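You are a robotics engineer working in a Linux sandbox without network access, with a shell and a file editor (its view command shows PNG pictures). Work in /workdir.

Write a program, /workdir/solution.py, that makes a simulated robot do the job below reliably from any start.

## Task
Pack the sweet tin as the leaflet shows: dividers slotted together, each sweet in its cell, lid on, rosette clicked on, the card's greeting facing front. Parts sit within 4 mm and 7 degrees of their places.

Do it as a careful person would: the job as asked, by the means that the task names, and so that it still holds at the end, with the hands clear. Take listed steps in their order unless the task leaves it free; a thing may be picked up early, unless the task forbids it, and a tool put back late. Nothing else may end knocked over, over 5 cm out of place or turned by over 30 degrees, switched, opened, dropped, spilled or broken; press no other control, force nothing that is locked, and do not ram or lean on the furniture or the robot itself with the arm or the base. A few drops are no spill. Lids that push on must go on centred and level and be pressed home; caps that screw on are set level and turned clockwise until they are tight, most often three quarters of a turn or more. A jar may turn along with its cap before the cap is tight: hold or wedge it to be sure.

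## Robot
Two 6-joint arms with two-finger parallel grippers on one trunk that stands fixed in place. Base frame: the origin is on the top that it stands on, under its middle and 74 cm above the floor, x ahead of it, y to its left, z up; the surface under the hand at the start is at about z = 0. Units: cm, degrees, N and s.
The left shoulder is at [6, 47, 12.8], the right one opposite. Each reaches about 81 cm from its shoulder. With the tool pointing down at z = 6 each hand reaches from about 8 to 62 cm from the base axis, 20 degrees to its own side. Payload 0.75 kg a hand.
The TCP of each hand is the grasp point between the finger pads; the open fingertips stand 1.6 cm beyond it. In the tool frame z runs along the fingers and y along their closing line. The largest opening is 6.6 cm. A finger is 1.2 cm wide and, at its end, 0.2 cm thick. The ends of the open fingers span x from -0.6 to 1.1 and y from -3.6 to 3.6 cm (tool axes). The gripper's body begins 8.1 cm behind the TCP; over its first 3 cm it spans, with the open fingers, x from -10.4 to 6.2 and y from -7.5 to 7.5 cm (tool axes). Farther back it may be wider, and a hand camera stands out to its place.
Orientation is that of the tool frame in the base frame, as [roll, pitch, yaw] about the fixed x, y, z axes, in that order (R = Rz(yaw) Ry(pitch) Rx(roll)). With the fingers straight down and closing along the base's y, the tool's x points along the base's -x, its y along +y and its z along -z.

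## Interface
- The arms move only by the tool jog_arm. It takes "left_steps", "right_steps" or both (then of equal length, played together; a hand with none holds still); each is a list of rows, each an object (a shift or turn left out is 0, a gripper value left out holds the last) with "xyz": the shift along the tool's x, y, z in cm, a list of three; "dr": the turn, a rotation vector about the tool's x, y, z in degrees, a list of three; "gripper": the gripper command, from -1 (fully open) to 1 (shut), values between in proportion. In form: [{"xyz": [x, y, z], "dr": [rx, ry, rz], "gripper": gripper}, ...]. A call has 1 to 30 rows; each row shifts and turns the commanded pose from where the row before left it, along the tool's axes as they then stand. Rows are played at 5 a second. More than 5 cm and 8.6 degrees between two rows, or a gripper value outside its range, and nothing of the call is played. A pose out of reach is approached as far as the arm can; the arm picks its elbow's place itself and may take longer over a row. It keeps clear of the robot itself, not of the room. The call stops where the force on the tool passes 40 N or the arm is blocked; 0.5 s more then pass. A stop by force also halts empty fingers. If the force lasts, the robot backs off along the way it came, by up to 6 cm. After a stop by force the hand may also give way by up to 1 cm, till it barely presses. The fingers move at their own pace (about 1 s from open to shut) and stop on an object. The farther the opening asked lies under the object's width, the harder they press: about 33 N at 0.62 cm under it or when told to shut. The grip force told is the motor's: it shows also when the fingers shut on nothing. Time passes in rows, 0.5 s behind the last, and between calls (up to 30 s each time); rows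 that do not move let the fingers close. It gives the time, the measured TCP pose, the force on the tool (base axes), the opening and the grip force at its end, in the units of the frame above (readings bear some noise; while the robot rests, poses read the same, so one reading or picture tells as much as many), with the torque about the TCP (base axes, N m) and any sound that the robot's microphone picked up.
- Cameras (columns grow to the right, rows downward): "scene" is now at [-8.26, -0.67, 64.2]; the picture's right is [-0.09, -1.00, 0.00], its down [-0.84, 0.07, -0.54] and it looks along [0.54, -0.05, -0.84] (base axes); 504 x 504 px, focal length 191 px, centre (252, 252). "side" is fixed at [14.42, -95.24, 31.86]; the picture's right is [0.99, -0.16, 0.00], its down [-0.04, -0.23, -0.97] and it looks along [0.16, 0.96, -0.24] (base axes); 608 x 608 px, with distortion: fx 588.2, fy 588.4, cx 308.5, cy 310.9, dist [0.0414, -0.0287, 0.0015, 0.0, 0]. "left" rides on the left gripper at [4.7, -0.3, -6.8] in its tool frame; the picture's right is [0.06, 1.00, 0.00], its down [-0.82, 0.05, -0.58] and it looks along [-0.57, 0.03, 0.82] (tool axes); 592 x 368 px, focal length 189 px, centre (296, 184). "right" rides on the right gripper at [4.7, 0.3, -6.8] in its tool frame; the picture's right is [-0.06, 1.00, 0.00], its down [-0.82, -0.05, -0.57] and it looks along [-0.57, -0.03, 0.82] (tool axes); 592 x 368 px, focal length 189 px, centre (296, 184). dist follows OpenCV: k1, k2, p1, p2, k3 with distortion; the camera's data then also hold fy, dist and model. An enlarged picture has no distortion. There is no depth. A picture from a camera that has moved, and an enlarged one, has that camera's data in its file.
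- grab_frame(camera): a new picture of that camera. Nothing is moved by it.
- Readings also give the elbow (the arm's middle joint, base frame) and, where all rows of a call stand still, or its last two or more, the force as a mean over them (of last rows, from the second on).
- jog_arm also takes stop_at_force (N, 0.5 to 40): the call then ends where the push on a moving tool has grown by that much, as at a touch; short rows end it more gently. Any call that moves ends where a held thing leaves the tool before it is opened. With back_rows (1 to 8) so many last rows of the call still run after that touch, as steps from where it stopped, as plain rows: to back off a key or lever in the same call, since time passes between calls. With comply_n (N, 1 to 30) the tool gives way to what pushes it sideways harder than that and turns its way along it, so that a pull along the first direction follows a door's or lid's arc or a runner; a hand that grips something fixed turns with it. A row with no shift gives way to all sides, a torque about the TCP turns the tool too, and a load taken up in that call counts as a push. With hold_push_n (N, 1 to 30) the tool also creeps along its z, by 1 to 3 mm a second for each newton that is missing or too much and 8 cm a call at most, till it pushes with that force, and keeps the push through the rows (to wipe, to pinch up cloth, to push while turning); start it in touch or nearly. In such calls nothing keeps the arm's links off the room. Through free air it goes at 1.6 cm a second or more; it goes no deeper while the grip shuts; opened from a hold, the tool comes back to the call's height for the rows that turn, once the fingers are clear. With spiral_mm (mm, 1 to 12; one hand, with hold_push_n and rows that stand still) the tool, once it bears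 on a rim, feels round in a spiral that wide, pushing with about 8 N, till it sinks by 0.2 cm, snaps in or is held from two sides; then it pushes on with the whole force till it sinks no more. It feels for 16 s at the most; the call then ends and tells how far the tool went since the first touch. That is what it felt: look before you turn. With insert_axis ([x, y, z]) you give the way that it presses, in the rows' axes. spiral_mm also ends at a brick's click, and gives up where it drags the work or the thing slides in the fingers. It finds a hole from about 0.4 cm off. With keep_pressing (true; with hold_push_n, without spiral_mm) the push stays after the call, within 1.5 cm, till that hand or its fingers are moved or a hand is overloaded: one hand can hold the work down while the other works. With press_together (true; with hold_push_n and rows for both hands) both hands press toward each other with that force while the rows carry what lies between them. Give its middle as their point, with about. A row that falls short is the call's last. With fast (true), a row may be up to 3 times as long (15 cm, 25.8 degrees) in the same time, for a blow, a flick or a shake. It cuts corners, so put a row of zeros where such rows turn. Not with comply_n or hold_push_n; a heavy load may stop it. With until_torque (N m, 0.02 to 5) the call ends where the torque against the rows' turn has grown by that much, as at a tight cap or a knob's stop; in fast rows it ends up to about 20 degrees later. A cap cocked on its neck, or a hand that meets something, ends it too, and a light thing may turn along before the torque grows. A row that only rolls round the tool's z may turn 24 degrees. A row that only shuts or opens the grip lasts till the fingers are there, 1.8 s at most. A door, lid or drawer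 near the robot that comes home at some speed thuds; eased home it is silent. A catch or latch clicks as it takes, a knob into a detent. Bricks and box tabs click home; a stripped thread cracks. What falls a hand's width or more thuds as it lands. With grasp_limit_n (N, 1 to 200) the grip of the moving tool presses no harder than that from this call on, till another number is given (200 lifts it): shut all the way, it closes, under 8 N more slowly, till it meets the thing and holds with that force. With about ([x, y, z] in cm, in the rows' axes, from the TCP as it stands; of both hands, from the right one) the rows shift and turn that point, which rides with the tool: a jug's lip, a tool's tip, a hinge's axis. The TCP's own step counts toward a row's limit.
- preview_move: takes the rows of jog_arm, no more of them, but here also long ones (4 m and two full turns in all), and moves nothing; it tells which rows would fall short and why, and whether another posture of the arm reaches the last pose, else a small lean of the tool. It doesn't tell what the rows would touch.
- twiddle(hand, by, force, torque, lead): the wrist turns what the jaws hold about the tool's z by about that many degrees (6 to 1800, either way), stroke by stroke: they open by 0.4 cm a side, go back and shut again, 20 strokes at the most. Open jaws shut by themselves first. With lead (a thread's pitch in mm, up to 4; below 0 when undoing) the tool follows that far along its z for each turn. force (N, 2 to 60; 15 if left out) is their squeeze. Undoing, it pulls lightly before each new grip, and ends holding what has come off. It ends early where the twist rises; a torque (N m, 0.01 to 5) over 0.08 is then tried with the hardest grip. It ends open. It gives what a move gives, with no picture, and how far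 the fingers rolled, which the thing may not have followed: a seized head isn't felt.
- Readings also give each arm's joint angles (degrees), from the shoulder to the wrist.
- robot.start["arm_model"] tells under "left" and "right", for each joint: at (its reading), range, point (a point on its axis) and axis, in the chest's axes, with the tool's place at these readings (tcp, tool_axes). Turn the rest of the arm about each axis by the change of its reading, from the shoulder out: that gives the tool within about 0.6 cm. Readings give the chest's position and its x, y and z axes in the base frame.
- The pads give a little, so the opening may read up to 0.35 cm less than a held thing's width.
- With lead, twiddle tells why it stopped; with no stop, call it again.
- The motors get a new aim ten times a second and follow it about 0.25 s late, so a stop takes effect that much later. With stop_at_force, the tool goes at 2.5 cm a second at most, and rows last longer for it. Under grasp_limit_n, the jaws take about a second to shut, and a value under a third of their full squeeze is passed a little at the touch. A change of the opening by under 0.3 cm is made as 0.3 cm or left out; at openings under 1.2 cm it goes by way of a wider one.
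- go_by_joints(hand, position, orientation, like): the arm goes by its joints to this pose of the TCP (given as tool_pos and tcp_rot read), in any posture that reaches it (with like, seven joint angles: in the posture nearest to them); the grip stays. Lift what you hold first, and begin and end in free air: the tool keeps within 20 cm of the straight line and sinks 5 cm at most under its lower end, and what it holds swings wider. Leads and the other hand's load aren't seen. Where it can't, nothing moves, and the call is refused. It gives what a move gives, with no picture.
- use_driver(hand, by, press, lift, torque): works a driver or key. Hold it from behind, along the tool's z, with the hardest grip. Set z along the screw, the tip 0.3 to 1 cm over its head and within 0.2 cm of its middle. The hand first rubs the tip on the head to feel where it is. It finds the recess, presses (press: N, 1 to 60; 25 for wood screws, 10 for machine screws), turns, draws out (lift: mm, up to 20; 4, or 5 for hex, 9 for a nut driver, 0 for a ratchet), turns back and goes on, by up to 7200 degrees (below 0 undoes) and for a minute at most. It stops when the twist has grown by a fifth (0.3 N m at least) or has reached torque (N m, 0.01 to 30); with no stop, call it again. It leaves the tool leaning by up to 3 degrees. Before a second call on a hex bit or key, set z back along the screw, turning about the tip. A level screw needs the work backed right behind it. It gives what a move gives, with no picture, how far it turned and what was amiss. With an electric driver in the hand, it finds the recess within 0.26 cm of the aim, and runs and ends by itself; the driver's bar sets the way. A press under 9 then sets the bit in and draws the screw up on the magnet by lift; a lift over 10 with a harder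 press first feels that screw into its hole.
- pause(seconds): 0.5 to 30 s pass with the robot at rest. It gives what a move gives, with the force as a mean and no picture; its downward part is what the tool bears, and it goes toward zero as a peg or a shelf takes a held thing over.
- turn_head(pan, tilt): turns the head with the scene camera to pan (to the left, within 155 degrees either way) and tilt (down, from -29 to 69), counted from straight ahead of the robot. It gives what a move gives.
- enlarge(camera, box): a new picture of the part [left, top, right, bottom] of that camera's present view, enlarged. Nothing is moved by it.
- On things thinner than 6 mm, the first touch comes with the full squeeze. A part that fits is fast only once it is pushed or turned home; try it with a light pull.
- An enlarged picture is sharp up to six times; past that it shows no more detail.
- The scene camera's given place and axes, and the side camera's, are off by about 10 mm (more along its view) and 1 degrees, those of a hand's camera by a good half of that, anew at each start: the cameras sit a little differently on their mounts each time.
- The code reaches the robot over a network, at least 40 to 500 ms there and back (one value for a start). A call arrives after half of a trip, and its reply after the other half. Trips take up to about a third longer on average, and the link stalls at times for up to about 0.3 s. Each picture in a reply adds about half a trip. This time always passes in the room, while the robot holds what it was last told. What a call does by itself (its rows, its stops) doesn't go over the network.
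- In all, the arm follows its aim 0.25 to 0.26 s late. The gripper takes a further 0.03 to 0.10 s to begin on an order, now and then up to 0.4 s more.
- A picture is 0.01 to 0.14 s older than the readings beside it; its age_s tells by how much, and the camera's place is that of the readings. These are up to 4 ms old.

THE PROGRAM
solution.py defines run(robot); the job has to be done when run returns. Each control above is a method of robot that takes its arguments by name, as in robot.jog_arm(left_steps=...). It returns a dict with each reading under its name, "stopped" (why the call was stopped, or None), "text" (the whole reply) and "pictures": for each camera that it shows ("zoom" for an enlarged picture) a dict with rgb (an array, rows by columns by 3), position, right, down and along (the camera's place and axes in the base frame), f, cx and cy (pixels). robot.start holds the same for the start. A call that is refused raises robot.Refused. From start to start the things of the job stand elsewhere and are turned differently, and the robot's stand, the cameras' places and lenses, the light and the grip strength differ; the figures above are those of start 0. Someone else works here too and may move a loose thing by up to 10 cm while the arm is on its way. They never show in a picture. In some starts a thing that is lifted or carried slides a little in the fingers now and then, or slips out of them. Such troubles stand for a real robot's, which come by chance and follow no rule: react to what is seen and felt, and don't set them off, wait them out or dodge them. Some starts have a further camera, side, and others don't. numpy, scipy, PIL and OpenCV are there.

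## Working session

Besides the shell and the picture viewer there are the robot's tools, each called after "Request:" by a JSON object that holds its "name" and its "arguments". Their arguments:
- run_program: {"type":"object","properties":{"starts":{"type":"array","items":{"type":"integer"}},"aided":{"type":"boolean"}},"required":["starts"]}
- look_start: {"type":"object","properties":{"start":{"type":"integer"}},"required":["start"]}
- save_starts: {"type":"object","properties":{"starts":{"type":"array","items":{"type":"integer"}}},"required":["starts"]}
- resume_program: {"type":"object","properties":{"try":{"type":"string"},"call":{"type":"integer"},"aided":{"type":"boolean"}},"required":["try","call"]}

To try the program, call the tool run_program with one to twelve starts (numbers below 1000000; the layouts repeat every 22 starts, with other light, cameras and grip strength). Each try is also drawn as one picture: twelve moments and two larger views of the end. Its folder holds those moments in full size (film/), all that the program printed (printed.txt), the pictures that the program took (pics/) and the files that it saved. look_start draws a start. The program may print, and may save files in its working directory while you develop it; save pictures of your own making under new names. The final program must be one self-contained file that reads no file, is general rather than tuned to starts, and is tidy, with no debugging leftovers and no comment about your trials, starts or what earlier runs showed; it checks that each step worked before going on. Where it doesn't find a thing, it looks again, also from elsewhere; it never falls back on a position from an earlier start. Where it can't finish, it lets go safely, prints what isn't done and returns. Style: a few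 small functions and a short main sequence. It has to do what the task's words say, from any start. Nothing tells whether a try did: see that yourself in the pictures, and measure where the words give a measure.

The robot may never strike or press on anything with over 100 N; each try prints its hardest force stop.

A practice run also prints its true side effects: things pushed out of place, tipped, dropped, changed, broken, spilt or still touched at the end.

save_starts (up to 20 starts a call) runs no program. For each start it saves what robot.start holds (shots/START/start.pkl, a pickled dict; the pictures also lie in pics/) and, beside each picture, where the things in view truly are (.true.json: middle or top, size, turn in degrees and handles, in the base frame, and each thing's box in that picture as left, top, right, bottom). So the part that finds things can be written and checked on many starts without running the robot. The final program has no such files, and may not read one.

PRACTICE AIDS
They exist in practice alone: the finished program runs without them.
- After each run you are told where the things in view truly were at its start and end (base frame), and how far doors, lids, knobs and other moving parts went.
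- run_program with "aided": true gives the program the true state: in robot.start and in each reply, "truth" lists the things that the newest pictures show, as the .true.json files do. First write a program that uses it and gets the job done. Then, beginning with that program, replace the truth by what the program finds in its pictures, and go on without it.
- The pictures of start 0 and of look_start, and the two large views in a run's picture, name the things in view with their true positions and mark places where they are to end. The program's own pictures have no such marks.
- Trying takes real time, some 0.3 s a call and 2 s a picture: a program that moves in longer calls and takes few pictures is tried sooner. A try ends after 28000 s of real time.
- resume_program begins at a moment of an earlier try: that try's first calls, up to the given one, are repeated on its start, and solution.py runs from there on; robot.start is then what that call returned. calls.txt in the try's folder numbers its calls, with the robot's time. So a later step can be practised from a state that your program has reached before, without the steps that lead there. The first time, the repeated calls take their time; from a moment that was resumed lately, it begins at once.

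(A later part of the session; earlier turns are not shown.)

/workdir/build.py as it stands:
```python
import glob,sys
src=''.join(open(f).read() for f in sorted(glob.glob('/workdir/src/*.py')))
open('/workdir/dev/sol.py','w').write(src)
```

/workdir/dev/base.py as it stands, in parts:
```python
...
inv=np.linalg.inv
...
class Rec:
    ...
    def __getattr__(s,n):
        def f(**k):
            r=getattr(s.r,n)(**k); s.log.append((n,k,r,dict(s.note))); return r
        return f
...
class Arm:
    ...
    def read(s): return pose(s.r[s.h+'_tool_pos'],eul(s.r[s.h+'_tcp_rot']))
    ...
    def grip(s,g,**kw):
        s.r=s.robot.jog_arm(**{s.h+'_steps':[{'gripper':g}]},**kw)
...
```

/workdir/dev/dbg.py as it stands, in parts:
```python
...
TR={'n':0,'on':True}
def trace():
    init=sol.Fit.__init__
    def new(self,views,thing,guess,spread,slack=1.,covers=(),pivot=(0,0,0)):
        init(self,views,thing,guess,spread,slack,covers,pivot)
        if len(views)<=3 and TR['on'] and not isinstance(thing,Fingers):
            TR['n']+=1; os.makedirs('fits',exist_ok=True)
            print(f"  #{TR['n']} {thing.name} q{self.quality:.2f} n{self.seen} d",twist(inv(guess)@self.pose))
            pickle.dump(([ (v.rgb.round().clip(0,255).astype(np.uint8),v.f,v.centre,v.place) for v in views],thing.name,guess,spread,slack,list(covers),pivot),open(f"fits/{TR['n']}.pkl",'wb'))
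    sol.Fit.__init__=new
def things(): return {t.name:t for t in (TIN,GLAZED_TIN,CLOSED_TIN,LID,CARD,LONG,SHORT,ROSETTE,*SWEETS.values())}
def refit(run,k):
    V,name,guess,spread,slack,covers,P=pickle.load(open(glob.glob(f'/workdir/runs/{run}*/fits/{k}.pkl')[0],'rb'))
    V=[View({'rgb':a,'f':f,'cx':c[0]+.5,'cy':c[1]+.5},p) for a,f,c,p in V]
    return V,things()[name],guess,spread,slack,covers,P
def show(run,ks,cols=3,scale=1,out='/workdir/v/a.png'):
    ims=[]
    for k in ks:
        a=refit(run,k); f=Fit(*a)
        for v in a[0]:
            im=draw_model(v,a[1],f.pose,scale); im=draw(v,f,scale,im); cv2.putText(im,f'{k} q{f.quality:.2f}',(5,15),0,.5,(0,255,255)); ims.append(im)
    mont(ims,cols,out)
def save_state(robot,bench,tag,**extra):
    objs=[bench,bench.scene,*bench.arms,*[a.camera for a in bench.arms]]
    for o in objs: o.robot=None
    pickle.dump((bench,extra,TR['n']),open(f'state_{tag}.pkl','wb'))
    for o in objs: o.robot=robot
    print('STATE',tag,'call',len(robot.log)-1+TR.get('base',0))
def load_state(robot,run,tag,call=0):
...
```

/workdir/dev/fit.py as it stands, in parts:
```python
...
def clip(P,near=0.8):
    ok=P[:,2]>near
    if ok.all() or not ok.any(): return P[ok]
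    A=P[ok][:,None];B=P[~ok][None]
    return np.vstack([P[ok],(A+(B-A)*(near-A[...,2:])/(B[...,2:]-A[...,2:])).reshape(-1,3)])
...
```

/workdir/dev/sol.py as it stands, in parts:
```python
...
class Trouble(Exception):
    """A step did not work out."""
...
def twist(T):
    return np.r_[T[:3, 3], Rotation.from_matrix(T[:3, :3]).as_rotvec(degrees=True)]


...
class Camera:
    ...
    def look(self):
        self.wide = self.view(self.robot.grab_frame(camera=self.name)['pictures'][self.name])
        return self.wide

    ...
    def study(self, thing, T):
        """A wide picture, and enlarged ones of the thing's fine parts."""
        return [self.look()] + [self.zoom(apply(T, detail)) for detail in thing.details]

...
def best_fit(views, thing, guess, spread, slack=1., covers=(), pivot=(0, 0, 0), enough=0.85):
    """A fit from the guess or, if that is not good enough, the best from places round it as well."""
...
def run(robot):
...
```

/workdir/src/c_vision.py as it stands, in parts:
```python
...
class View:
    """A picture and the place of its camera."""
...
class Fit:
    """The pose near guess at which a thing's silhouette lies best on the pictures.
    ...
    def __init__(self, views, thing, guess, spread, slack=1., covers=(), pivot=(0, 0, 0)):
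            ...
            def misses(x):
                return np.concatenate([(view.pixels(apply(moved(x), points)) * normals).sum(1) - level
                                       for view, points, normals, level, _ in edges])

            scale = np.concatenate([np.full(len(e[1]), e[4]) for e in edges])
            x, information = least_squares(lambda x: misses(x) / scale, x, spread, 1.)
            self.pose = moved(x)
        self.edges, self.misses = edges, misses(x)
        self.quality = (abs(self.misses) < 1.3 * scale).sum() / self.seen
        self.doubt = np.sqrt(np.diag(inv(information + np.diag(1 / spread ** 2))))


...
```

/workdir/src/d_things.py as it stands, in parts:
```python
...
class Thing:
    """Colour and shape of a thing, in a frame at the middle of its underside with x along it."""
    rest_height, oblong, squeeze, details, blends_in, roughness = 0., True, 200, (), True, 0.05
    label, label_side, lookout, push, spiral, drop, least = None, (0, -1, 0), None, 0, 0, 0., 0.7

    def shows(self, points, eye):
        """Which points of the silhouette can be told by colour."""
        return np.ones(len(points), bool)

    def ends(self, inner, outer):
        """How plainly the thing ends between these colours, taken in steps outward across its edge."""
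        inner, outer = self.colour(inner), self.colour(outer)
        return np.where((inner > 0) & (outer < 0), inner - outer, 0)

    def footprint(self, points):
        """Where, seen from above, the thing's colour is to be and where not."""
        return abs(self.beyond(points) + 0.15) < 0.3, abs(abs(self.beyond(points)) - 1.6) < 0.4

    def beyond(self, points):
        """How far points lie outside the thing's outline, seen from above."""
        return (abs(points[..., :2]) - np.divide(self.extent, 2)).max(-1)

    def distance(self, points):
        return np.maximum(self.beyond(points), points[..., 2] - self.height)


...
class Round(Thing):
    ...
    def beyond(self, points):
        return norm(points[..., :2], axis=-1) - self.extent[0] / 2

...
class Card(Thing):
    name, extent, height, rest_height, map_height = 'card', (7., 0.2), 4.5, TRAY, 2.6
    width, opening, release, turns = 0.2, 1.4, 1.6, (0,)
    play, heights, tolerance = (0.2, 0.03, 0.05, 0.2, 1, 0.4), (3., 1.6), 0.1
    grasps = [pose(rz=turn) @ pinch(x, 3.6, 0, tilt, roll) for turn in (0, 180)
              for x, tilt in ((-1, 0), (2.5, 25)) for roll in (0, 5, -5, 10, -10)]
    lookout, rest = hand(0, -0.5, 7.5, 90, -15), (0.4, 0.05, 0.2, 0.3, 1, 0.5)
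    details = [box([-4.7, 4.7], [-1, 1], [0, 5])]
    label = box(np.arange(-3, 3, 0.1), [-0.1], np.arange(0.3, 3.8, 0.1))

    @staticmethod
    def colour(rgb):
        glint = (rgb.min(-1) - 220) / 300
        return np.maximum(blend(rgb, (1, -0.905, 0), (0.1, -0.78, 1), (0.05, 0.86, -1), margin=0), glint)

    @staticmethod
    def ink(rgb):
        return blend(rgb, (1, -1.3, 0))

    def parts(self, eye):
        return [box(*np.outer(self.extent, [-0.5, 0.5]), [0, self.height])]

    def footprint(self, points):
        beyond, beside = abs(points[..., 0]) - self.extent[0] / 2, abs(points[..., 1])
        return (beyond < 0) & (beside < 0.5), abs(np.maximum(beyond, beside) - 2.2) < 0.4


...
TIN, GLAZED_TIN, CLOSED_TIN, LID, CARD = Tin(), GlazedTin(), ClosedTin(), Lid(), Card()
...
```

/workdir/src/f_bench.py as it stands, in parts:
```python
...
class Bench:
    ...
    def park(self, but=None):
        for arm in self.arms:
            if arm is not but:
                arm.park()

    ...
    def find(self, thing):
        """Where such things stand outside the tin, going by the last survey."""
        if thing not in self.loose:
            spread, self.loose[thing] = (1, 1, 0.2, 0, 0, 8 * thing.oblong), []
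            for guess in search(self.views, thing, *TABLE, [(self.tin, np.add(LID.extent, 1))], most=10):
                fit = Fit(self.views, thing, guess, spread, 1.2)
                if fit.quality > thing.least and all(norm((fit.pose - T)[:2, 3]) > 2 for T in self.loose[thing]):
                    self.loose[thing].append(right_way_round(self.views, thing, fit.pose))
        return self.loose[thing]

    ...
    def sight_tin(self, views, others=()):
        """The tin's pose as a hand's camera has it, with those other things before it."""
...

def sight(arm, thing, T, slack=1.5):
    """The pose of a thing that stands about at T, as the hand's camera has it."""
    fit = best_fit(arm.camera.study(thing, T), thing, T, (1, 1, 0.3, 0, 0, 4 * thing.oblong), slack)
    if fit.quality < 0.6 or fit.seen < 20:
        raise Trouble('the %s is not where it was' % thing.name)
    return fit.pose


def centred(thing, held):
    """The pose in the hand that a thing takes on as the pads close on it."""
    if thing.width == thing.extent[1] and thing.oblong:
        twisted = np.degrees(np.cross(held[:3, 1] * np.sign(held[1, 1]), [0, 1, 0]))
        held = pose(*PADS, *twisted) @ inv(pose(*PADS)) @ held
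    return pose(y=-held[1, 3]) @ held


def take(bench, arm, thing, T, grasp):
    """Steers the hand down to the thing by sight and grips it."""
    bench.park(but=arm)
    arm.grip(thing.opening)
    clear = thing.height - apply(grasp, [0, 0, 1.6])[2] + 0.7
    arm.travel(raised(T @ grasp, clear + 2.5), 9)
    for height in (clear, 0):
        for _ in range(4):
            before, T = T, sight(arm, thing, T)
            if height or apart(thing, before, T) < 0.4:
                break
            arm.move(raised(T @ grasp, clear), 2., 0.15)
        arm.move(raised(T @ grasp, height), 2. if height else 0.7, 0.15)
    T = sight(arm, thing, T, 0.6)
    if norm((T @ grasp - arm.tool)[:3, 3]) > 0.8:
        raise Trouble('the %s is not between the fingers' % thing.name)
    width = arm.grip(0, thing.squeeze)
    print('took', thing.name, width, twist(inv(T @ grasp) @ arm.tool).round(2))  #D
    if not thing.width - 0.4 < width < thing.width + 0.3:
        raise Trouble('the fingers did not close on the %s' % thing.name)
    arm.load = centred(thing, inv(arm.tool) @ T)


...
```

View /workdir/v/a.png

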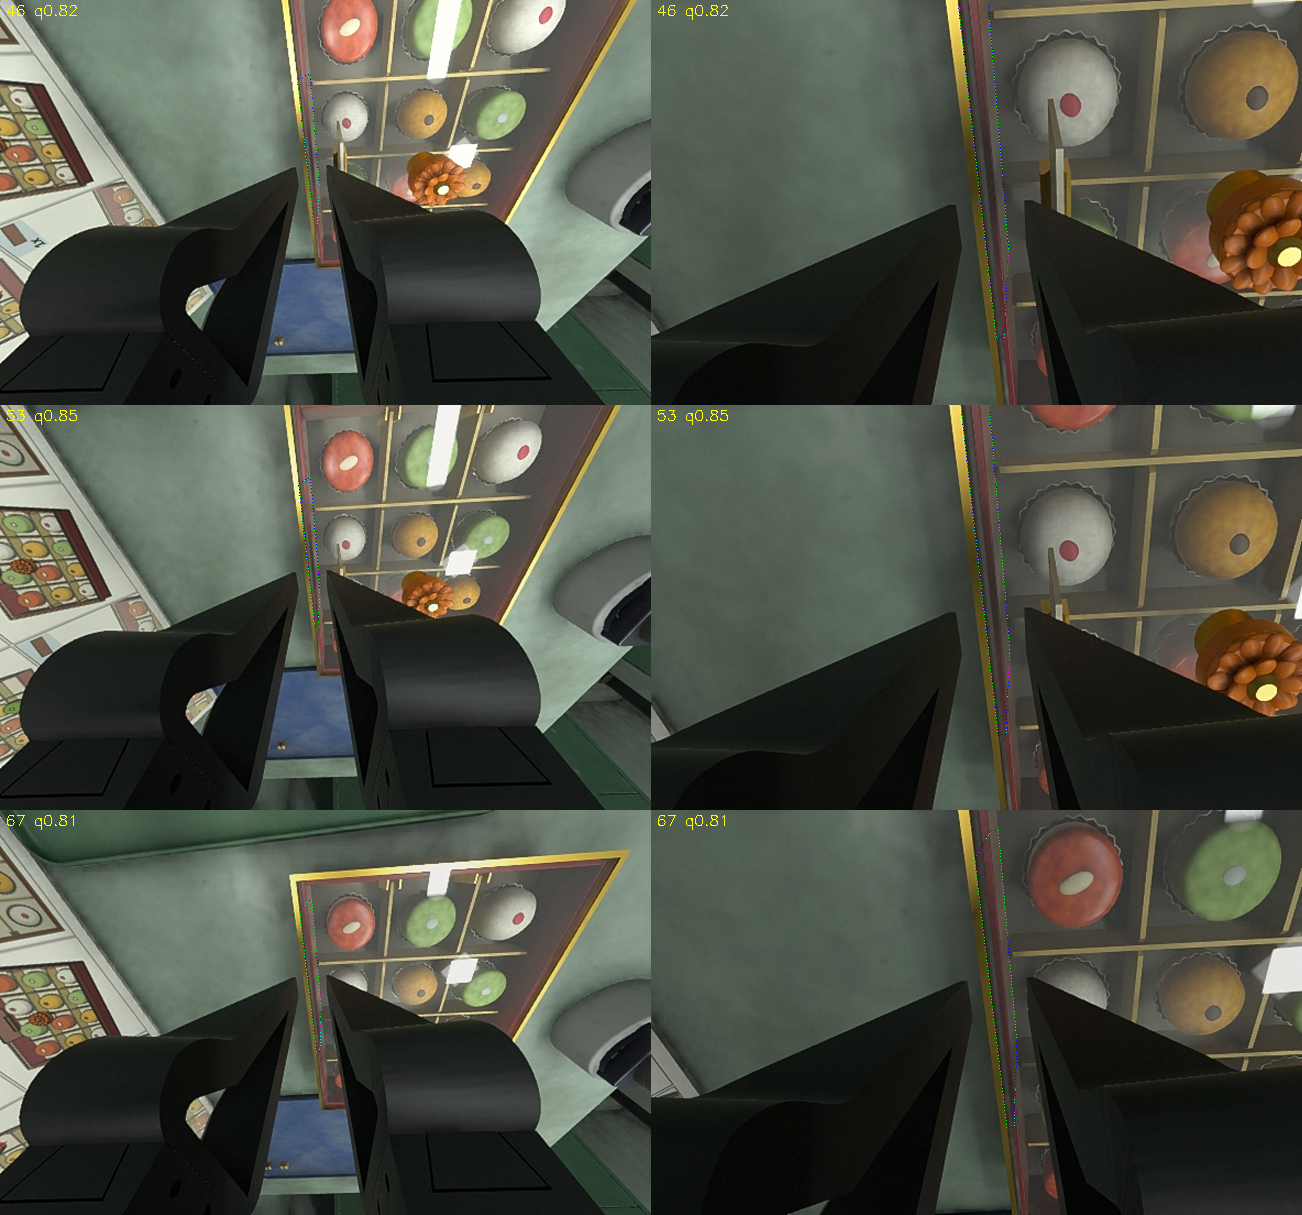

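```bash
cd /workdir; python - <<'E'
p='/workdir/src/d_things.py'; s=open(p).read()
s=s.replace("    label, label_side, lookout, push, spiral, drop, least = None, (0, -1, 0), None, 0, 0, 0., 0.7\n","    label, label_side, lookout, push, spiral, drop, plainness = None, (0, -1, 0), None, 0, 0, 0., 1.\n")
s=s.replace("(0.2, 0.03, 0.05, 0.2, 1, 0.4), (3., 1.6), 0.1","(0.2, 0.03, 0.05, 0.2, 0.3, 0.4), (3., 1.6), 0.1")
s=s.replace("    width, opening, release, turns = 0.2, 1.4, 1.6, (0,)","    width, opening, release, turns, plainness = 0.2, 1.4, 1.6, (0,), 0.8")
open(p,'w').write(s)
p='/workdir/src/c_vision.py'; s=open(p).read()
s=s.replace(".sum() / self.seen\n",".sum() / self.seen / thing.plainness\n")
open(p,'w').write(s)
p='/workdir/src/f_bench.py'; s=open(p).read()
s=s.replace("fit.quality > thing.least and","fit.quality > 0.75 and")
s=s.replace('''    bench.park(but=arm)
    arm.grip(thing.opening)
    clear =''','''    bench.park(but=arm)
    arm.grip(thing.opening)
    in_tin = inv(bench.tin) @ T

    def sight(T, slack=1.5):
        if thing is not TIN and TIN.beyond(in_tin[:3, 3]) < 0:
            return bench.sight_tin([arm.camera.look()], [(thing, T)]) @ in_tin
        fit = best_fit(arm.camera.study(thing, T), thing, T, (1, 1, 0.3, 0, 0, 4 * thing.oblong), slack)
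        if fit.quality < 0.6 or fit.seen < 20:
            raise Trouble('the %s is not where it was' % thing.name)
        return fit.pose

    clear =''')
a=s.index('def sight(arm, thing'); b=s.index('def centred')
s=s[:a]+s[b:]
s=s.replace("T, sight(arm, thing, T)\n","T, sight(T)\n").replace("T = sight(arm, thing, T, 0.6)","T = sight(T, 0.6)")
open(p,'w').write(s)
p='/workdir/dev/base.py'; s=open(p).read()
s=s.replace("r=getattr(s.r,n)(**k); s.log.append((n,k,r,dict(s.note))); return r","r=getattr(s.r,n)(**k); s.log.append((n,k,{a:b for a,b in r.items() if a!='pictures'},dict(s.note))); return r")
open(p,'w').write(s)
p='/workdir/dev/dbg.py'; s=open(p).read()
a=s.index('def trace():'); b=s.index('def things()')
s=s[:a]+'''def keep(v):
    if not hasattr(v,'file') or not os.path.exists(f'fits/{v.file}'):
        TR['v']=TR.get('v',0)+1; v.file=f"v{TR['v']}.png"; cv2.imwrite('fits/'+v.file,v.rgb.round().clip(0,255).astype(np.uint8),[cv2.IMWRITE_PNG_COMPRESSION,1])
    return v.file,v.f,v.centre,v.place
def note(f,views,thing,guess,spread,slack=1.,covers=(),pivot=(0,0,0),enough=0):
    if not TR['on'] or isinstance(thing,Fingers): return
    TR['n']+=1; os.makedirs('fits',exist_ok=True)
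    if len(views)<=3: print(f"  #{TR['n']} {thing.name} q{f.quality:.2f} n{f.seen} d",twist(inv(guess)@f.pose))
    elif f.quality>.5: print(f"  #{TR['n']} scene {thing.name} q{f.quality:.2f} n{f.seen}",twist(f.pose)[[0,1,2,5]])
    pickle.dump(([keep(v) for v in views],thing.name,guess,spread,slack,list(covers),pivot),open(f"fits/{TR['n']}.pkl",'wb'))
def trace():
    init,best=sol.Fit.__init__,sol.best_fit
    def new(self,*a,**k):
        init(self,*a,**k); note(self,*a,**k)
    def newbest(*a,**k):
        on=TR['on']; TR['on']=False
        try: f=best(*a,**k)
        finally: TR['on']=on
        note(f,*a,**k); return f
    sol.Fit.__init__=new; sol.best_fit=newbest
def checkpoints(robot):
    persist=sol.persist
    def new(bench,*a):
        persist(bench,*a); views=bench.views; bench.views=[]; loose=bench.loose; bench.loose={}
        W=[(c,c.wide) for c in (bench.scene,*[x.camera for x in bench.arms])]
        for c,_ in W: c.wide=None
        save_state(robot,bench,'s%d'%len(bench.packed)); bench.views=views; bench.loose=loose
        for c,w in W: c.wide=w
        sys.stdout.flush()
    sol.persist=new
def go_on(robot,run,k):
    call=int([l for l in open(glob.glob(f'/workdir/runs/{run}*/printed.txt')[0]) if l.startswith(f'STATE s{k} ')][0].split()[3])
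    b=load_state(robot,run,f's{k}',call)
    for a in b.arms: a.take(robot.jog_arm(left_steps=[{}]))
    return b
'''+s[b:]
s=s.replace("    V=[View({'rgb':a,'f':f,","    d=glob.glob(f'/workdir/runs/{run}*/fits/')[0]\n    V=[View({'rgb':cv2.imread(d+a) if isinstance(a,str) else a,'f':f,")
s=s.replace("a=refit(run,k); f=Fit(*a)","a=refit(run,k); f=best_fit(*a)")
s=s.replace("print('STATE',tag,'call',len(robot.log)-1+TR.get('base',0))","print('STATE',tag,'call',len(robot.log)-1+TR.get('base',0),'time',max(a.reply['time'] for a in bench.arms))")
open(p,'w').write(s)
E
cat > dev/exp.py <<'E'
from dbg import *
def main(robot):
    trace(); checkpoints(robot)
    sol.run(robot)
    print('\n'*400)
E
python build.py && python -c "
import sys; sys.path.insert(0,'dev'); import exp"; grep -n "def take" -A36 src/f_bench.py
```

```text
146:def take(bench, arm, thing, T, grasp):
147-    """Steers the hand down to the thing by sight and grips it."""
148-    bench.park(but=arm)
149-    arm.grip(thing.opening)
150-    in_tin = inv(bench.tin) @ T
151-
152-    def sight(T, slack=1.5):
153-        if thing is not TIN and TIN.beyond(in_tin[:3, 3]) < 0:
154-            return bench.sight_tin([arm.camera.look()], [(thing, T)]) @ in_tin
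155-        fit = best_fit(arm.camera.study(thing, T), thing, T, (1, 1, 0.3, 0, 0, 4 * thing.oblong), slack)
156-        if fit.quality < 0.6 or fit.seen < 20:
157-            raise Trouble('the %s is not where it was' % thing.name)
158-        return fit.pose
159-
160-    clear = thing.height - apply(grasp, [0, 0, 1.6])[2] + 0.7
161-    arm.travel(raised(T @ grasp, clear + 2.5), 9)
162-    for height in (clear, 0):
163-        for _ in range(4):
164-            before, T = T, sight(T)
165-            if height or apart(thing, before, T) < 0.4:
166-                break
167-            arm.move(raised(T @ grasp, clear), 2., 0.15)
168-        arm.move(raised(T @ grasp, height), 2. if height else 0.7, 0.15)
169-    T = sight(T, 0.6)
170-    if norm((T @ grasp - arm.tool)[:3, 3]) > 0.8:
171-        raise Trouble('the %s is not between the fingers' % thing.name)
172-    width = arm.grip(0, thing.squeeze)
173-    print('took', thing.name, width, twist(inv(T @ grasp) @ arm.tool).round(2))  #D
174-    if not thing.width - 0.4 < width < thing.width + 0.3:
175-        raise Trouble('the fingers did not close on the %s' % thing.name)
176-    arm.load = centred(thing, inv(arm.tool) @ T)
177-
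178-
179-def let_go(arm, gap):
180-    """Opens the fingers by that much and draws them up."""
181-    arm.load = None
182-    arm.grip(min(arm.opening + gap, FULL_OPENING))
```

Request:
{"name": "run_program", "arguments": {"starts": [0,3,13,18]}}

```text
start 0: the program ran to its end; ended at 1317 s after 1055 calls; force stops 0; side effects: sw coconut1 is still touched; picture: runs/034_start0/film.png
truly, at the start (base frame, cm): sweet tin middle [37.6, -2.7, 2.3], turned -90.0 degrees; long divider middle [42.8, 25.5, 1.6], turned -90.0 degrees; long divider middle [46.3, 25.5, 1.6], turned -90.0 degrees; short divider middle [20.2, -27.6, 1.6], turned -90.0 degrees; short divider middle [23.6, -27.6, 1.6], turned -90.0 degrees; short divider middle [27.0, -27.6, 1.6], turned -90.0 degrees; carrot barfi middle [28.3, 31.4, 2.1], turned 180.0 degrees; pista peda middle [8.5, 23.3, 1.7], turned 55.0 degrees; coconut laddoo middle [21.8, 15.0, 2.1], turned 98.0 degrees; carrot barfi middle [15.1, 19.5, 1.7], turned -160.0 degrees; besan laddoo middle [11.7, 30.7, 1.7], turned 67.0 degrees; carrot barfi middle [35.8, 36.0, 2.1], turned 51.0 degrees; besan laddoo middle [29.1, 22.8, 2.1], turned 87.0 degrees; pista peda middle [21.4, 27.7, 2.1], turned 114.0 degrees; coconut laddoo middle [28.8, 15.0, 2.1], turned 4.0 degrees; besan laddoo middle [35.8, 29.0, 2.1], turned 98.0 degrees
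truly, at the end (base frame, cm): sweet tin middle [20.1, -2.1, 2.3], turned -89.0 degrees; long divider middle [22.9, -2.1, 1.8], turned -89.0 degrees; long divider middle [17.4, -2.1, 1.8], turned -89.0 degrees; short divider middle [20.0, 3.4, 1.8], turned -179.0 degrees; short divider middle [20.1, -2.1, 1.8], turned -180.0 degrees; short divider middle [20.2, -7.5, 1.8], turned -179.0 degrees; carrot barfi middle [25.8, -10.3, 2.3], turned -14.0 degrees; pista peda middle [25.6, 0.7, 2.3], turned 116.0 degrees; coconut laddoo middle [23.5, 19.9, 2.3], turned 146.0 degrees; carrot barfi middle [25.5, 6.3, 2.3], turned 141.0 degrees; besan laddoo middle [14.6, 0.7, 2.3], turned 114.0 degrees; carrot barfi middle [20.1, 0.7, 2.3], turned 22.0 degrees; besan laddoo middle [20.0, -5.0, 2.3], turned 87.0 degrees; pista peda middle [20.2, -10.2, 2.3], turned -65.0 degrees; coconut laddoo middle [28.1, 35.8, 19.9], turned 46.0 degrees; besan laddoo middle [20.1, 6.3, 2.3], turned 67.0 degrees
rth [ 20.   -0.8   0.    0.    0.  -90. ]
  #333 tin q0.72 n144 d [ 0.04  0.02 -0.13  0.01 -0.3   0.  ]
  #334 coconut laddoo q0.71 n205 d [ 0. -0.  0. -0.  0. -0.]
stage 0 miss [-0.13 -0.01  0.65  0.21  0.46  0.02] held [  0.4    0.02  -3.55  -0.02 -20.06   0.26]
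  #335 tin q0.74 n140 d [-0.05  0.02 -0.13  0.17  0.01  0.02]
  #336 coconut laddoo q0.77 n208 d [-0. -0. -0.  0.  0. -0.]
stage 0 miss [ 0.02 -0.04 -0.06 -0.28  0.13 -0.07] held [  0.4    0.02  -3.55  -0.02 -20.06   0.26]
  #337 tin q0.59 n172 d [ 0.01  0.09 -0.04  0.08 -0.07  0.17]
TROUBLE the tin is not where it was
  #338 tin q0.90 n377 d [ 0.23  0.63  0.   -0.    0.   -2.38]
tin [ 19.94  -1.4    0.     0.     0.   -89.38] berth [ 20.   -0.8   0.    0.    0.  -90. ]
  #339 tin q0.72 n137 d [-0.01  0.04 -0.15 -0.04  0.32  0.07]
  #340 coconut laddoo q0.76 n221 d [-0. -0.  0. -0.  0. -0.]
stage 0 miss [-0.23 -0.19  0.55 -0.25 -0.13  0.16] held [  0.39   0.02  -3.55  -0.02 -20.06   0.26]
  #341 tin q0.74 n133 d [-0.01  0.01 -0.1   0.01  0.2  -0.07]
  #342 coconut laddoo q0.78 n209 d [-0.    0.   -0.01  0.    0.   -0.  ]
stage 0 miss [-0.03 -0.03  0.01 -0.16  0.18  0.2 ] held [  0.4    0.02  -3.56  -0.02 -20.06   0.26]
  #343 tin q0.59 n162 d [ 0.01  0.06 -0.04  0.   -0.02  0.18]
TROUBLE the tin is not where it was
  #344 tin q0.90 n377 d [ 0.23  0.63 -0.   -0.   -0.01 -2.38]
tin [ 19.94  -1.4    0.     0.     0.   -89.38] berth [ 20.   -0.8   0.    0.    0.  -90. ]
  #345 tin q0.74 n136 d [ 0.01  0.02 -0.12 -0.07 -0.11  0.03]
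  #346 coconut laddoo q0.73 n198 d [ 0.   -0.   -0.01 -0.   -0.   -0.  ]
stage 0 miss [-0.07 -0.01  0.58  0.12  0.18 -0.07] held [  0.4    0.02  -3.57  -0.02 -20.06   0.26]
  #347 tin q0.72 n149 d [ 0.    0.03 -0.13  0.09  0.16  0.04]
  #348 coconut laddoo q0.78 n218 d [-0.  0.  0. -0.  0. -0.]
stage 0 miss [-0.01  0.03  0.05 -0.47 -0.03 -0.21] held [  0.4    0.02  -3.56  -0.02 -20.06   0.26]
  #349 tin q0.58 n168 d [ 0.    0.08  0.03  0.09 -0.05  0.09]
TROUBLE the tin is not where it was
Not done, as the tin is not where it was: coconut laddoo, coconut laddoo, lid, rosette, card

start 3: the program ran to its end; ended at 630 s after 519 calls; force stops 0; side effects: sw short2 is still touched; picture: runs/034_start3/film.png
truly, at the start (base frame, cm): sweet tin middle [40.2, 1.2, 2.3], turned 3.0 degrees; long divider middle [47.8, 30.5, 1.6], turned -90.0 degrees; long divider middle [51.3, 30.5, 1.6], turned -90.0 degrees; short divider middle [25.3, -23.0, 1.6], turned -90.0 degrees; short divider middle [28.7, -23.0, 1.6], turned -90.0 degrees; short divider middle [32.1, -23.0, 1.6], turned -90.0 degrees; carrot barfi middle [33.7, 39.1, 2.1], turned 152.0 degrees; pista peda middle [18.9, 41.8, 1.7], turned -71.0 degrees; coconut laddoo middle [26.8, 20.0, 2.1], turned 98.0 degrees; carrot barfi middle [12.7, 32.5, 1.7], turned -79.0 degrees; besan laddoo middle [19.0, 35.2, 1.7], turned 119.0 degrees; carrot barfi middle [40.8, 41.0, 2.1], turned 51.0 degrees; besan laddoo middle [32.8, 25.6, 2.1], turned 0.0 degrees; pista peda middle [16.8, 25.3, 1.7], turned 147.0 degrees; coconut laddoo middle [33.8, 20.0, 2.1], turned 4.0 degrees; besan laddoo middle [40.8, 34.0, 2.1], turned 98.0 degrees
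truly, at the end (base frame, cm): sweet tin middle [20.1, 1.5, 2.3], turned 0.0 degrees; long divider middle [20.1, 4.3, 1.8], turned 0.0 degrees; long divider middle [20.2, -1.2, 1.8], turned 0.0 degrees; short divider middle [14.6, 1.5, 1.8], turned -90.0 degrees; short divider middle [20.6, 1.5, 3.0], turned -90.0 degrees; short divider middle [29.1, -35.9, 16.7], turned -158.0 degrees; carrot barfi middle [33.8, 39.1, 2.1], turned 152.0 degrees; pista peda middle [18.9, 41.8, 1.7], turned -71.0 degrees; coconut laddoo middle [26.8, 20.0, 2.1], turned 98.0 degrees; carrot barfi middle [12.7, 32.5, 1.7], turned -79.0 degrees; besan laddoo middle [19.0, 35.2, 1.7], turned 119.0 degrees; carrot barfi middle [40.9, 41.0, 2.1], turned 51.0 degrees; besan laddoo middle [32.9, 25.6, 2.1], turned 0.0 degrees; pista peda middle [16.8, 25.3, 1.7], turned 147.0 degrees; coconut laddoo middle [33.8, 20.0, 2.1], turned 4.0 degrees; besan laddoo middle [40.9, 34.0, 2.1], turned 98.0 degrees
#120 short divider q0.52 n189 d [-0.17 -0.    0.    0.01  0.05 -0.01]
stage 0 miss [ 0.29 -0.09 -0.05 -0.27  0.18  0.3 ] held [  1.91  -0.86  -5.19 -18.98  44.14   8.27]
  #121 tin q0.82 n258 d [-0.07 -0.2   0.21  0.13 -0.57 -0.23]
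  #122 short divider q0.42 n211 d [-0.09  0.04 -0.03  0.17  0.12  0.2 ]
stage 0 miss [0.16 0.02 0.06 0.35 0.14 0.31] held [  1.82  -0.84  -5.15 -18.76  44.3    8.37]
  #123 tin q0.76 n239 d [ 0.09 -0.51  0.18  0.05 -0.45 -0.19]
  #124 short divider q0.32 n223 d [ 0.17  0.17 -0.11 -0.06  1.34  2.12]
TROUBLE the short divider is not to be made out in the hand
  #125 tin q0.98 n482 d [ 0.51  0.4   0.02  0.04  0.03 -0.08]
tin [20.71  1.9   0.    0.    0.   -0.08] berth [20.  2.  0.  0.  0.  0.]
  #126 tin q0.83 n261 d [ 0.38 -0.29  0.24  0.66 -0.63 -0.28]
  #127 short divider q0.41 n215 d [-0.86  0.   -0.13 -0.27  1.79  0.39]
stage 0 miss [-0.65  0.25  0.22  0.32  2.35  0.55] held [  1.13  -0.89  -4.63 -19.03  46.13   8.57]
  #128 tin q0.79 n262 d [ 0.02  0.01  0.25  0.74 -0.77 -0.1 ]
  #129 short divider q0.28 n291 d [-1.08  0.23 -0.4   0.66  5.15  2.46]
TROUBLE the short divider is not to be made out in the hand
  #130 tin q0.99 n476 d [ 0.51  0.39  0.   -0.02  0.01 -0.09]
tin [20.71  1.89  0.    0.    0.   -0.09] berth [20.  2.  0.  0.  0.  0.]
  #131 tin q0.85 n222 d [ 0.36 -0.25  0.23  0.74 -0.69 -0.34]
  #132 short divider q0.28 n262 d [-2.39  0.21 -0.38  0.28  5.75  2.71]
TROUBLE the short divider is not to be made out in the hand
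  #133 tin q0.98 n476 d [ 0.51  0.39  0.   -0.01  0.   -0.09]
tin [20.71  1.89  0.    0.    0.   -0.09] berth [20.  2.  0.  0.  0.  0.]
  #134 tin q0.85 n230 d [ 0.4  -0.28  0.22  0.58 -0.71 -0.34]
  #135 short divider q0.36 n162 d [ 0.96  0.08 -0.31  0.1   5.2   2.01]
TROUBLE the short divider is not to be made out in the hand
Not done, as the short divider is not to be made out in the hand: short divider, short divider, carrot barfi, carrot barfi, carrot barfi, besan laddoo, besan laddoo, besan laddoo, pista peda, pista peda, pista peda, coconut laddoo, coconut laddoo, coconut laddoo, lid, rosette, card

start 13: the program ran to its end; ended at 248 s after 206 calls; force stops 0; side effects: sw long0 is still touched; picture: runs/034_start13/film.png
truly, at the start (base frame, cm): sweet tin middle [43.0, 5.7, 2.3], turned -92.0 degrees; long divider middle [47.8, 35.5, 1.6], turned -90.0 degrees; long divider middle [51.3, 35.5, 1.6], turned -90.0 degrees; short divider middle [25.3, -18.0, 1.6], turned -90.0 degrees; short divider middle [28.7, -18.0, 1.6], turned -90.0 degrees; short divider middle [32.1, -18.0, 1.6], turned -90.0 degrees; carrot barfi middle [14.9, 32.0, 1.7], turned 157.0 degrees; pista peda middle [26.8, 32.0, 2.1], turned 4.0 degrees; coconut laddoo middle [26.8, 25.0, 2.1], turned 98.0 degrees; carrot barfi middle [18.9, 50.2, 1.7], turned 128.0 degrees; besan laddoo middle [26.8, 39.0, 2.1], turned -43.0 degrees; carrot barfi middle [40.8, 46.0, 2.1], turned 51.0 degrees; besan laddoo middle [33.3, 44.9, 2.1], turned -155.0 degrees; pista peda middle [33.8, 32.0, 2.1], turned -121.0 degrees; coconut laddoo middle [33.8, 25.0, 2.1], turned 4.0 degrees; besan laddoo middle [40.8, 39.0, 2.1], turned 98.0 degrees
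truly, at the end (base frame, cm): sweet tin middle [16.2, 2.5, 2.3], turned -85.0 degrees; long divider middle [35.2, 33.8, 20.4], turned -19.0 degrees; long divider middle [51.3, 35.5, 1.6], turned -90.0 degrees; short divider middle [25.3, -18.0, 1.6], turned -90.0 degrees; short divider middle [28.7, -18.0, 1.6], turned -90.0 degrees; short divider middle [32.1, -18.0, 1.6], turned -90.0 degrees; carrot barfi middle [14.9, 32.0, 1.7], turned 157.0 degrees; pista peda middle [26.8, 32.0, 2.1], turned 4.0 degrees; coconut laddoo middle [26.8, 25.0, 2.1], turned 98.0 degrees; carrot barfi middle [18.9, 50.2, 1.7], turned 128.0 degrees; besan laddoo middle [26.8, 39.0, 2.1], turned -43.0 degrees; carrot barfi middle [40.8, 46.0, 2.1], turned 51.0 degrees; besan laddoo middle [33.3, 44.9, 2.1], turned -155.0 degrees; pista peda middle [33.8, 32.0, 2.1], turned -121.0 degrees; coconut laddoo middle [33.8, 25.0, 2.1], turned 4.0 degrees; besan laddoo middle [40.8, 39.0, 2.1], turned 98.0 degrees
r left 0.3 [ 46.54  35.73   0.46  -0.     0.   -90.33] [ 22.63   4.31   0.6    0.     0.   -88.81] [ 0. -0.  0.]
  #32 long divider q0.97 n297 d [ 0.11  0.13  0.25 -0.    0.   -0.03]
  #33 long divider q0.90 n287 d [-0.01  0.   -0.01 -0.    0.   -0.01]
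  #34 long divider q0.92 n285 d [-0.01  0.03 -0.02 -0.    0.    0.02]
took long divider 0.09 [-0.04  0.02  0.02 -0.17 -0.17  0.44]
  #35 tin q0.03 n370 d [ 0.09 -0.01  0.03  0.04 -0.12 -0.98]
TROUBLE the tin is not where it was
  #36 tin q0.90 n466 d [ 0.03  0.52  0.11 -0.07  0.09 -1.12]
tin [ 14.72   3.02   0.     0.     0.   -85.12] berth [ 20.    3.2   0.    0.    0.  -90. ]
  #37 tin q0.90 n228 d [ 0.2   0.06  0.33  0.   -0.    0.01]
TROUBLE the right arm fell short: out of reach
  #38 tin q0.90 n466 d [ 0.03  0.52  0.   -0.01 -0.   -1.11]
tin [ 14.72   3.02   0.     0.     0.   -85.11] berth [ 20.    3.2   0.    0.    0.  -90. ]
  #39 tin q0.91 n224 d [ 0.22  0.04  0.37  0.   -0.    0.06]
TROUBLE the right arm fell short: out of reach
  #40 tin q0.91 n466 d [ 0.03  0.52 -0.    0.   -0.01 -1.12]
tin [ 14.72   3.02   0.     0.     0.   -85.12] berth [ 20.    3.2   0.    0.    0.  -90. ]
  #41 tin q0.91 n224 d [ 0.19  0.05  0.35  0.   -0.    0.07]
TROUBLE the right arm fell short: out of reach
  #42 tin q0.91 n467 d [ 0.03  0.52 -0.    0.    0.01 -1.12]
tin [ 14.72   3.02   0.     0.     0.   -85.12] berth [ 20.    3.2   0.    0.    0.  -90. ]
  #43 tin q0.90 n227 d [ 0.2   0.07  0.35  0.   -0.    0.07]
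TROUBLE the right arm fell short: out of reach
  #44 tin q0.91 n467 d [ 0.03  0.52 -0.   -0.   -0.   -1.12]
tin [ 14.72   3.02   0.     0.     0.   -85.12] berth [ 20.    3.2   0.    0.    0.  -90. ]
  #45 tin q0.90 n227 d [ 0.21  0.06  0.37  0.   -0.    0.07]
TROUBLE the right arm fell short: out of reach
Not done, as the right arm fell short: out of reach: long divider, long divider, short divider, short divider, short divider, carrot barfi, carrot barfi, carrot barfi, besan laddoo, besan laddoo, besan laddoo, pista peda, pista peda, pista peda, coconut laddoo, coconut laddoo, coconut laddoo, lid, rosette, card

start 18: the program crashed; ended at 963 s after 711 calls; force stops 0; side effects: none; picture: runs/034_start18/film.png
truly, at the start (base frame, cm): sweet tin middle [42.4, 1.3, 2.3], turned -90.0 degrees; long divider middle [38.5, 39.8, 1.6], turned 0.0 degrees; long divider middle [38.5, 43.3, 1.6], turned 0.0 degrees; short divider middle [25.3, -23.0, 1.6], turned -90.0 degrees; short divider middle [28.7, -23.0, 1.6], turned -90.0 degrees; short divider middle [32.1, -23.0, 1.6], turned -90.0 degrees; carrot barfi middle [11.6, 32.8, 1.7], turned 26.0 degrees; pista peda middle [19.2, 40.1, 1.7], turned -85.0 degrees; coconut laddoo middle [49.0, 18.8, 2.1], turned -172.0 degrees; carrot barfi middle [28.0, 25.8, 2.1], turned -78.0 degrees; besan laddoo middle [19.3, 24.2, 1.7], turned -109.0 degrees; carrot barfi middle [28.0, 32.8, 2.1], turned 141.0 degrees; besan laddoo middle [35.3, 21.3, 2.1], turned 52.0 degrees; pista peda middle [42.0, 25.8, 2.1], turned -31.0 degrees; coconut laddoo middle [49.0, 25.8, 2.1], turned 94.0 degrees; besan laddoo middle [35.0, 32.8, 2.1], turned -172.0 degrees
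truly, at the end (base frame, cm): sweet tin middle [19.5, 1.2, 2.3], turned -90.0 degrees; long divider middle [16.8, 1.1, 1.8], turned -90.0 degrees; long divider middle [22.3, 1.1, 1.8], turned -90.0 degrees; short divider middle [19.5, 6.7, 1.8], turned -180.0 degrees; short divider middle [19.6, 1.1, 1.8], turned -180.0 degrees; short divider middle [19.5, -4.4, 1.8], turned -180.0 degrees; carrot barfi middle [19.5, 4.0, 2.3], turned 56.0 degrees; pista peda middle [19.2, 40.1, 1.7], turned -85.0 degrees; coconut laddoo middle [49.0, 18.9, 2.1], turned -172.0 degrees; carrot barfi middle [24.9, 9.5, 2.3], turned -168.0 degrees; besan laddoo middle [19.7, 24.4, 1.7], turned -110.0 degrees; carrot barfi middle [25.1, -6.9, 2.3], turned -56.0 degrees; besan laddoo middle [35.3, 21.4, 2.1], turned 52.0 degrees; pista peda middle [42.0, 25.9, 2.1], turned -31.0 degrees; coconut laddoo middle [49.0, 25.9, 2.1], turned 94.0 degrees; besan laddoo middle [35.0, 32.9, 2.1], turned -172.0 degrees
  -0.4    0.    -0.    -0.   -90.29] berth [ 20.   -0.4   0.    0.    0.  -90. ]
  #227 scene besan laddoo q0.98 n44 [35.36 30.97  0.42 -0.  ]
  #228 scene besan laddoo q0.98 n86 [35.69 19.57  0.28 -0.  ]
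  #229 scene besan laddoo q1.00 n79 [19.99 22.64  0.06 -0.  ]
  #234 scene besan laddoo q1.00 n44 [35.39 31.    0.37 -0.  ]
  #236 scene besan laddoo q0.99 n87 [35.75 19.59  0.2  -0.  ]
plan besan laddoo left 0.28 [ 19.99  22.64   0.06   0.     0.   -60.  ] [ 19.79   7.85   0.6    0.     0.   -60.29] [ 0. -0.  0.]
  #237 besan laddoo q0.89 n284 d [-0.13  0.01 -0.    0.   -0.    0.  ]
  #238 besan laddoo q0.89 n282 d [-0.01  0.02  0.06  0.   -0.    0.  ]
  #239 besan laddoo q0.88 n251 d [-0.   -0.   -0.04 -0.   -0.    0.  ]
took besan laddoo 2.67 [-0.17 -0.02 -0.13  0.08 -0.45 -0.04]
TROUBLE the fingers did not close on the besan laddoo
Not done, as the fingers did not close on the besan laddoo: besan laddoo, besan laddoo, besan laddoo, pista peda, pista peda, pista peda, coconut laddoo, coconut laddoo, coconut laddoo, lid, rosette, card
Traceback (most recent call last):
  File "solution.py", line 6, in run
    try: exp.main(robot)
         ~~~~~~~~^^^^^^^
  File "/workdir/dev/exp.py", line 4, in main
    sol.run(robot)
    ~~~~~~~^^^^^^^
  File "/workdir/dev/sol.py", line 1214, in run
    bench.park()
    ~~~~~~~~~~^^
  File "/workdir/dev/sol.py", line 861, in park
    arm.park()
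    ~~~~~~~~^^
  File "/workdir/dev/sol.py", line 271, in park
    self.travel(T, 8)
    ~~~~~~~~~~~^^^^^^
  File "/workdir/dev/sol.py", line 265, in travel
    self.rise(height - self.tool[2, 3], 2.)
    ~~~~~~~~~^^^^^^^^^^^^^^^^^^^^^^^^^^^^^^
  File "/workdir/dev/sol.py", line 255, in rise
    self.move(raised(self.tool, height), pace)
    ~~~~~~~~~^^^^^^^^^^^^^^^^^^^^^^^^^^^^^^^^^
  File "/workdir/dev/sol.py", line 238, in move
    ways = self.play(self.route(goal, pace))
  File "/workdir/dev/sol.py", line 214, in play
    self.jog(rows[first:first + 30])
    ~~~~~~~~^^^^^^^^^^^^^^^^^^^^^^^^
  File "/workdir/dev/sol.py", line 184, in jog
    raise Trouble('the %s arm fell short: %s' % (self.side, stopped or 'out of reach'))
sol.Trouble: the left arm fell short: stopped in row 3 (left hand): the held thing left the tool; the commanded pose is now the measured one
```

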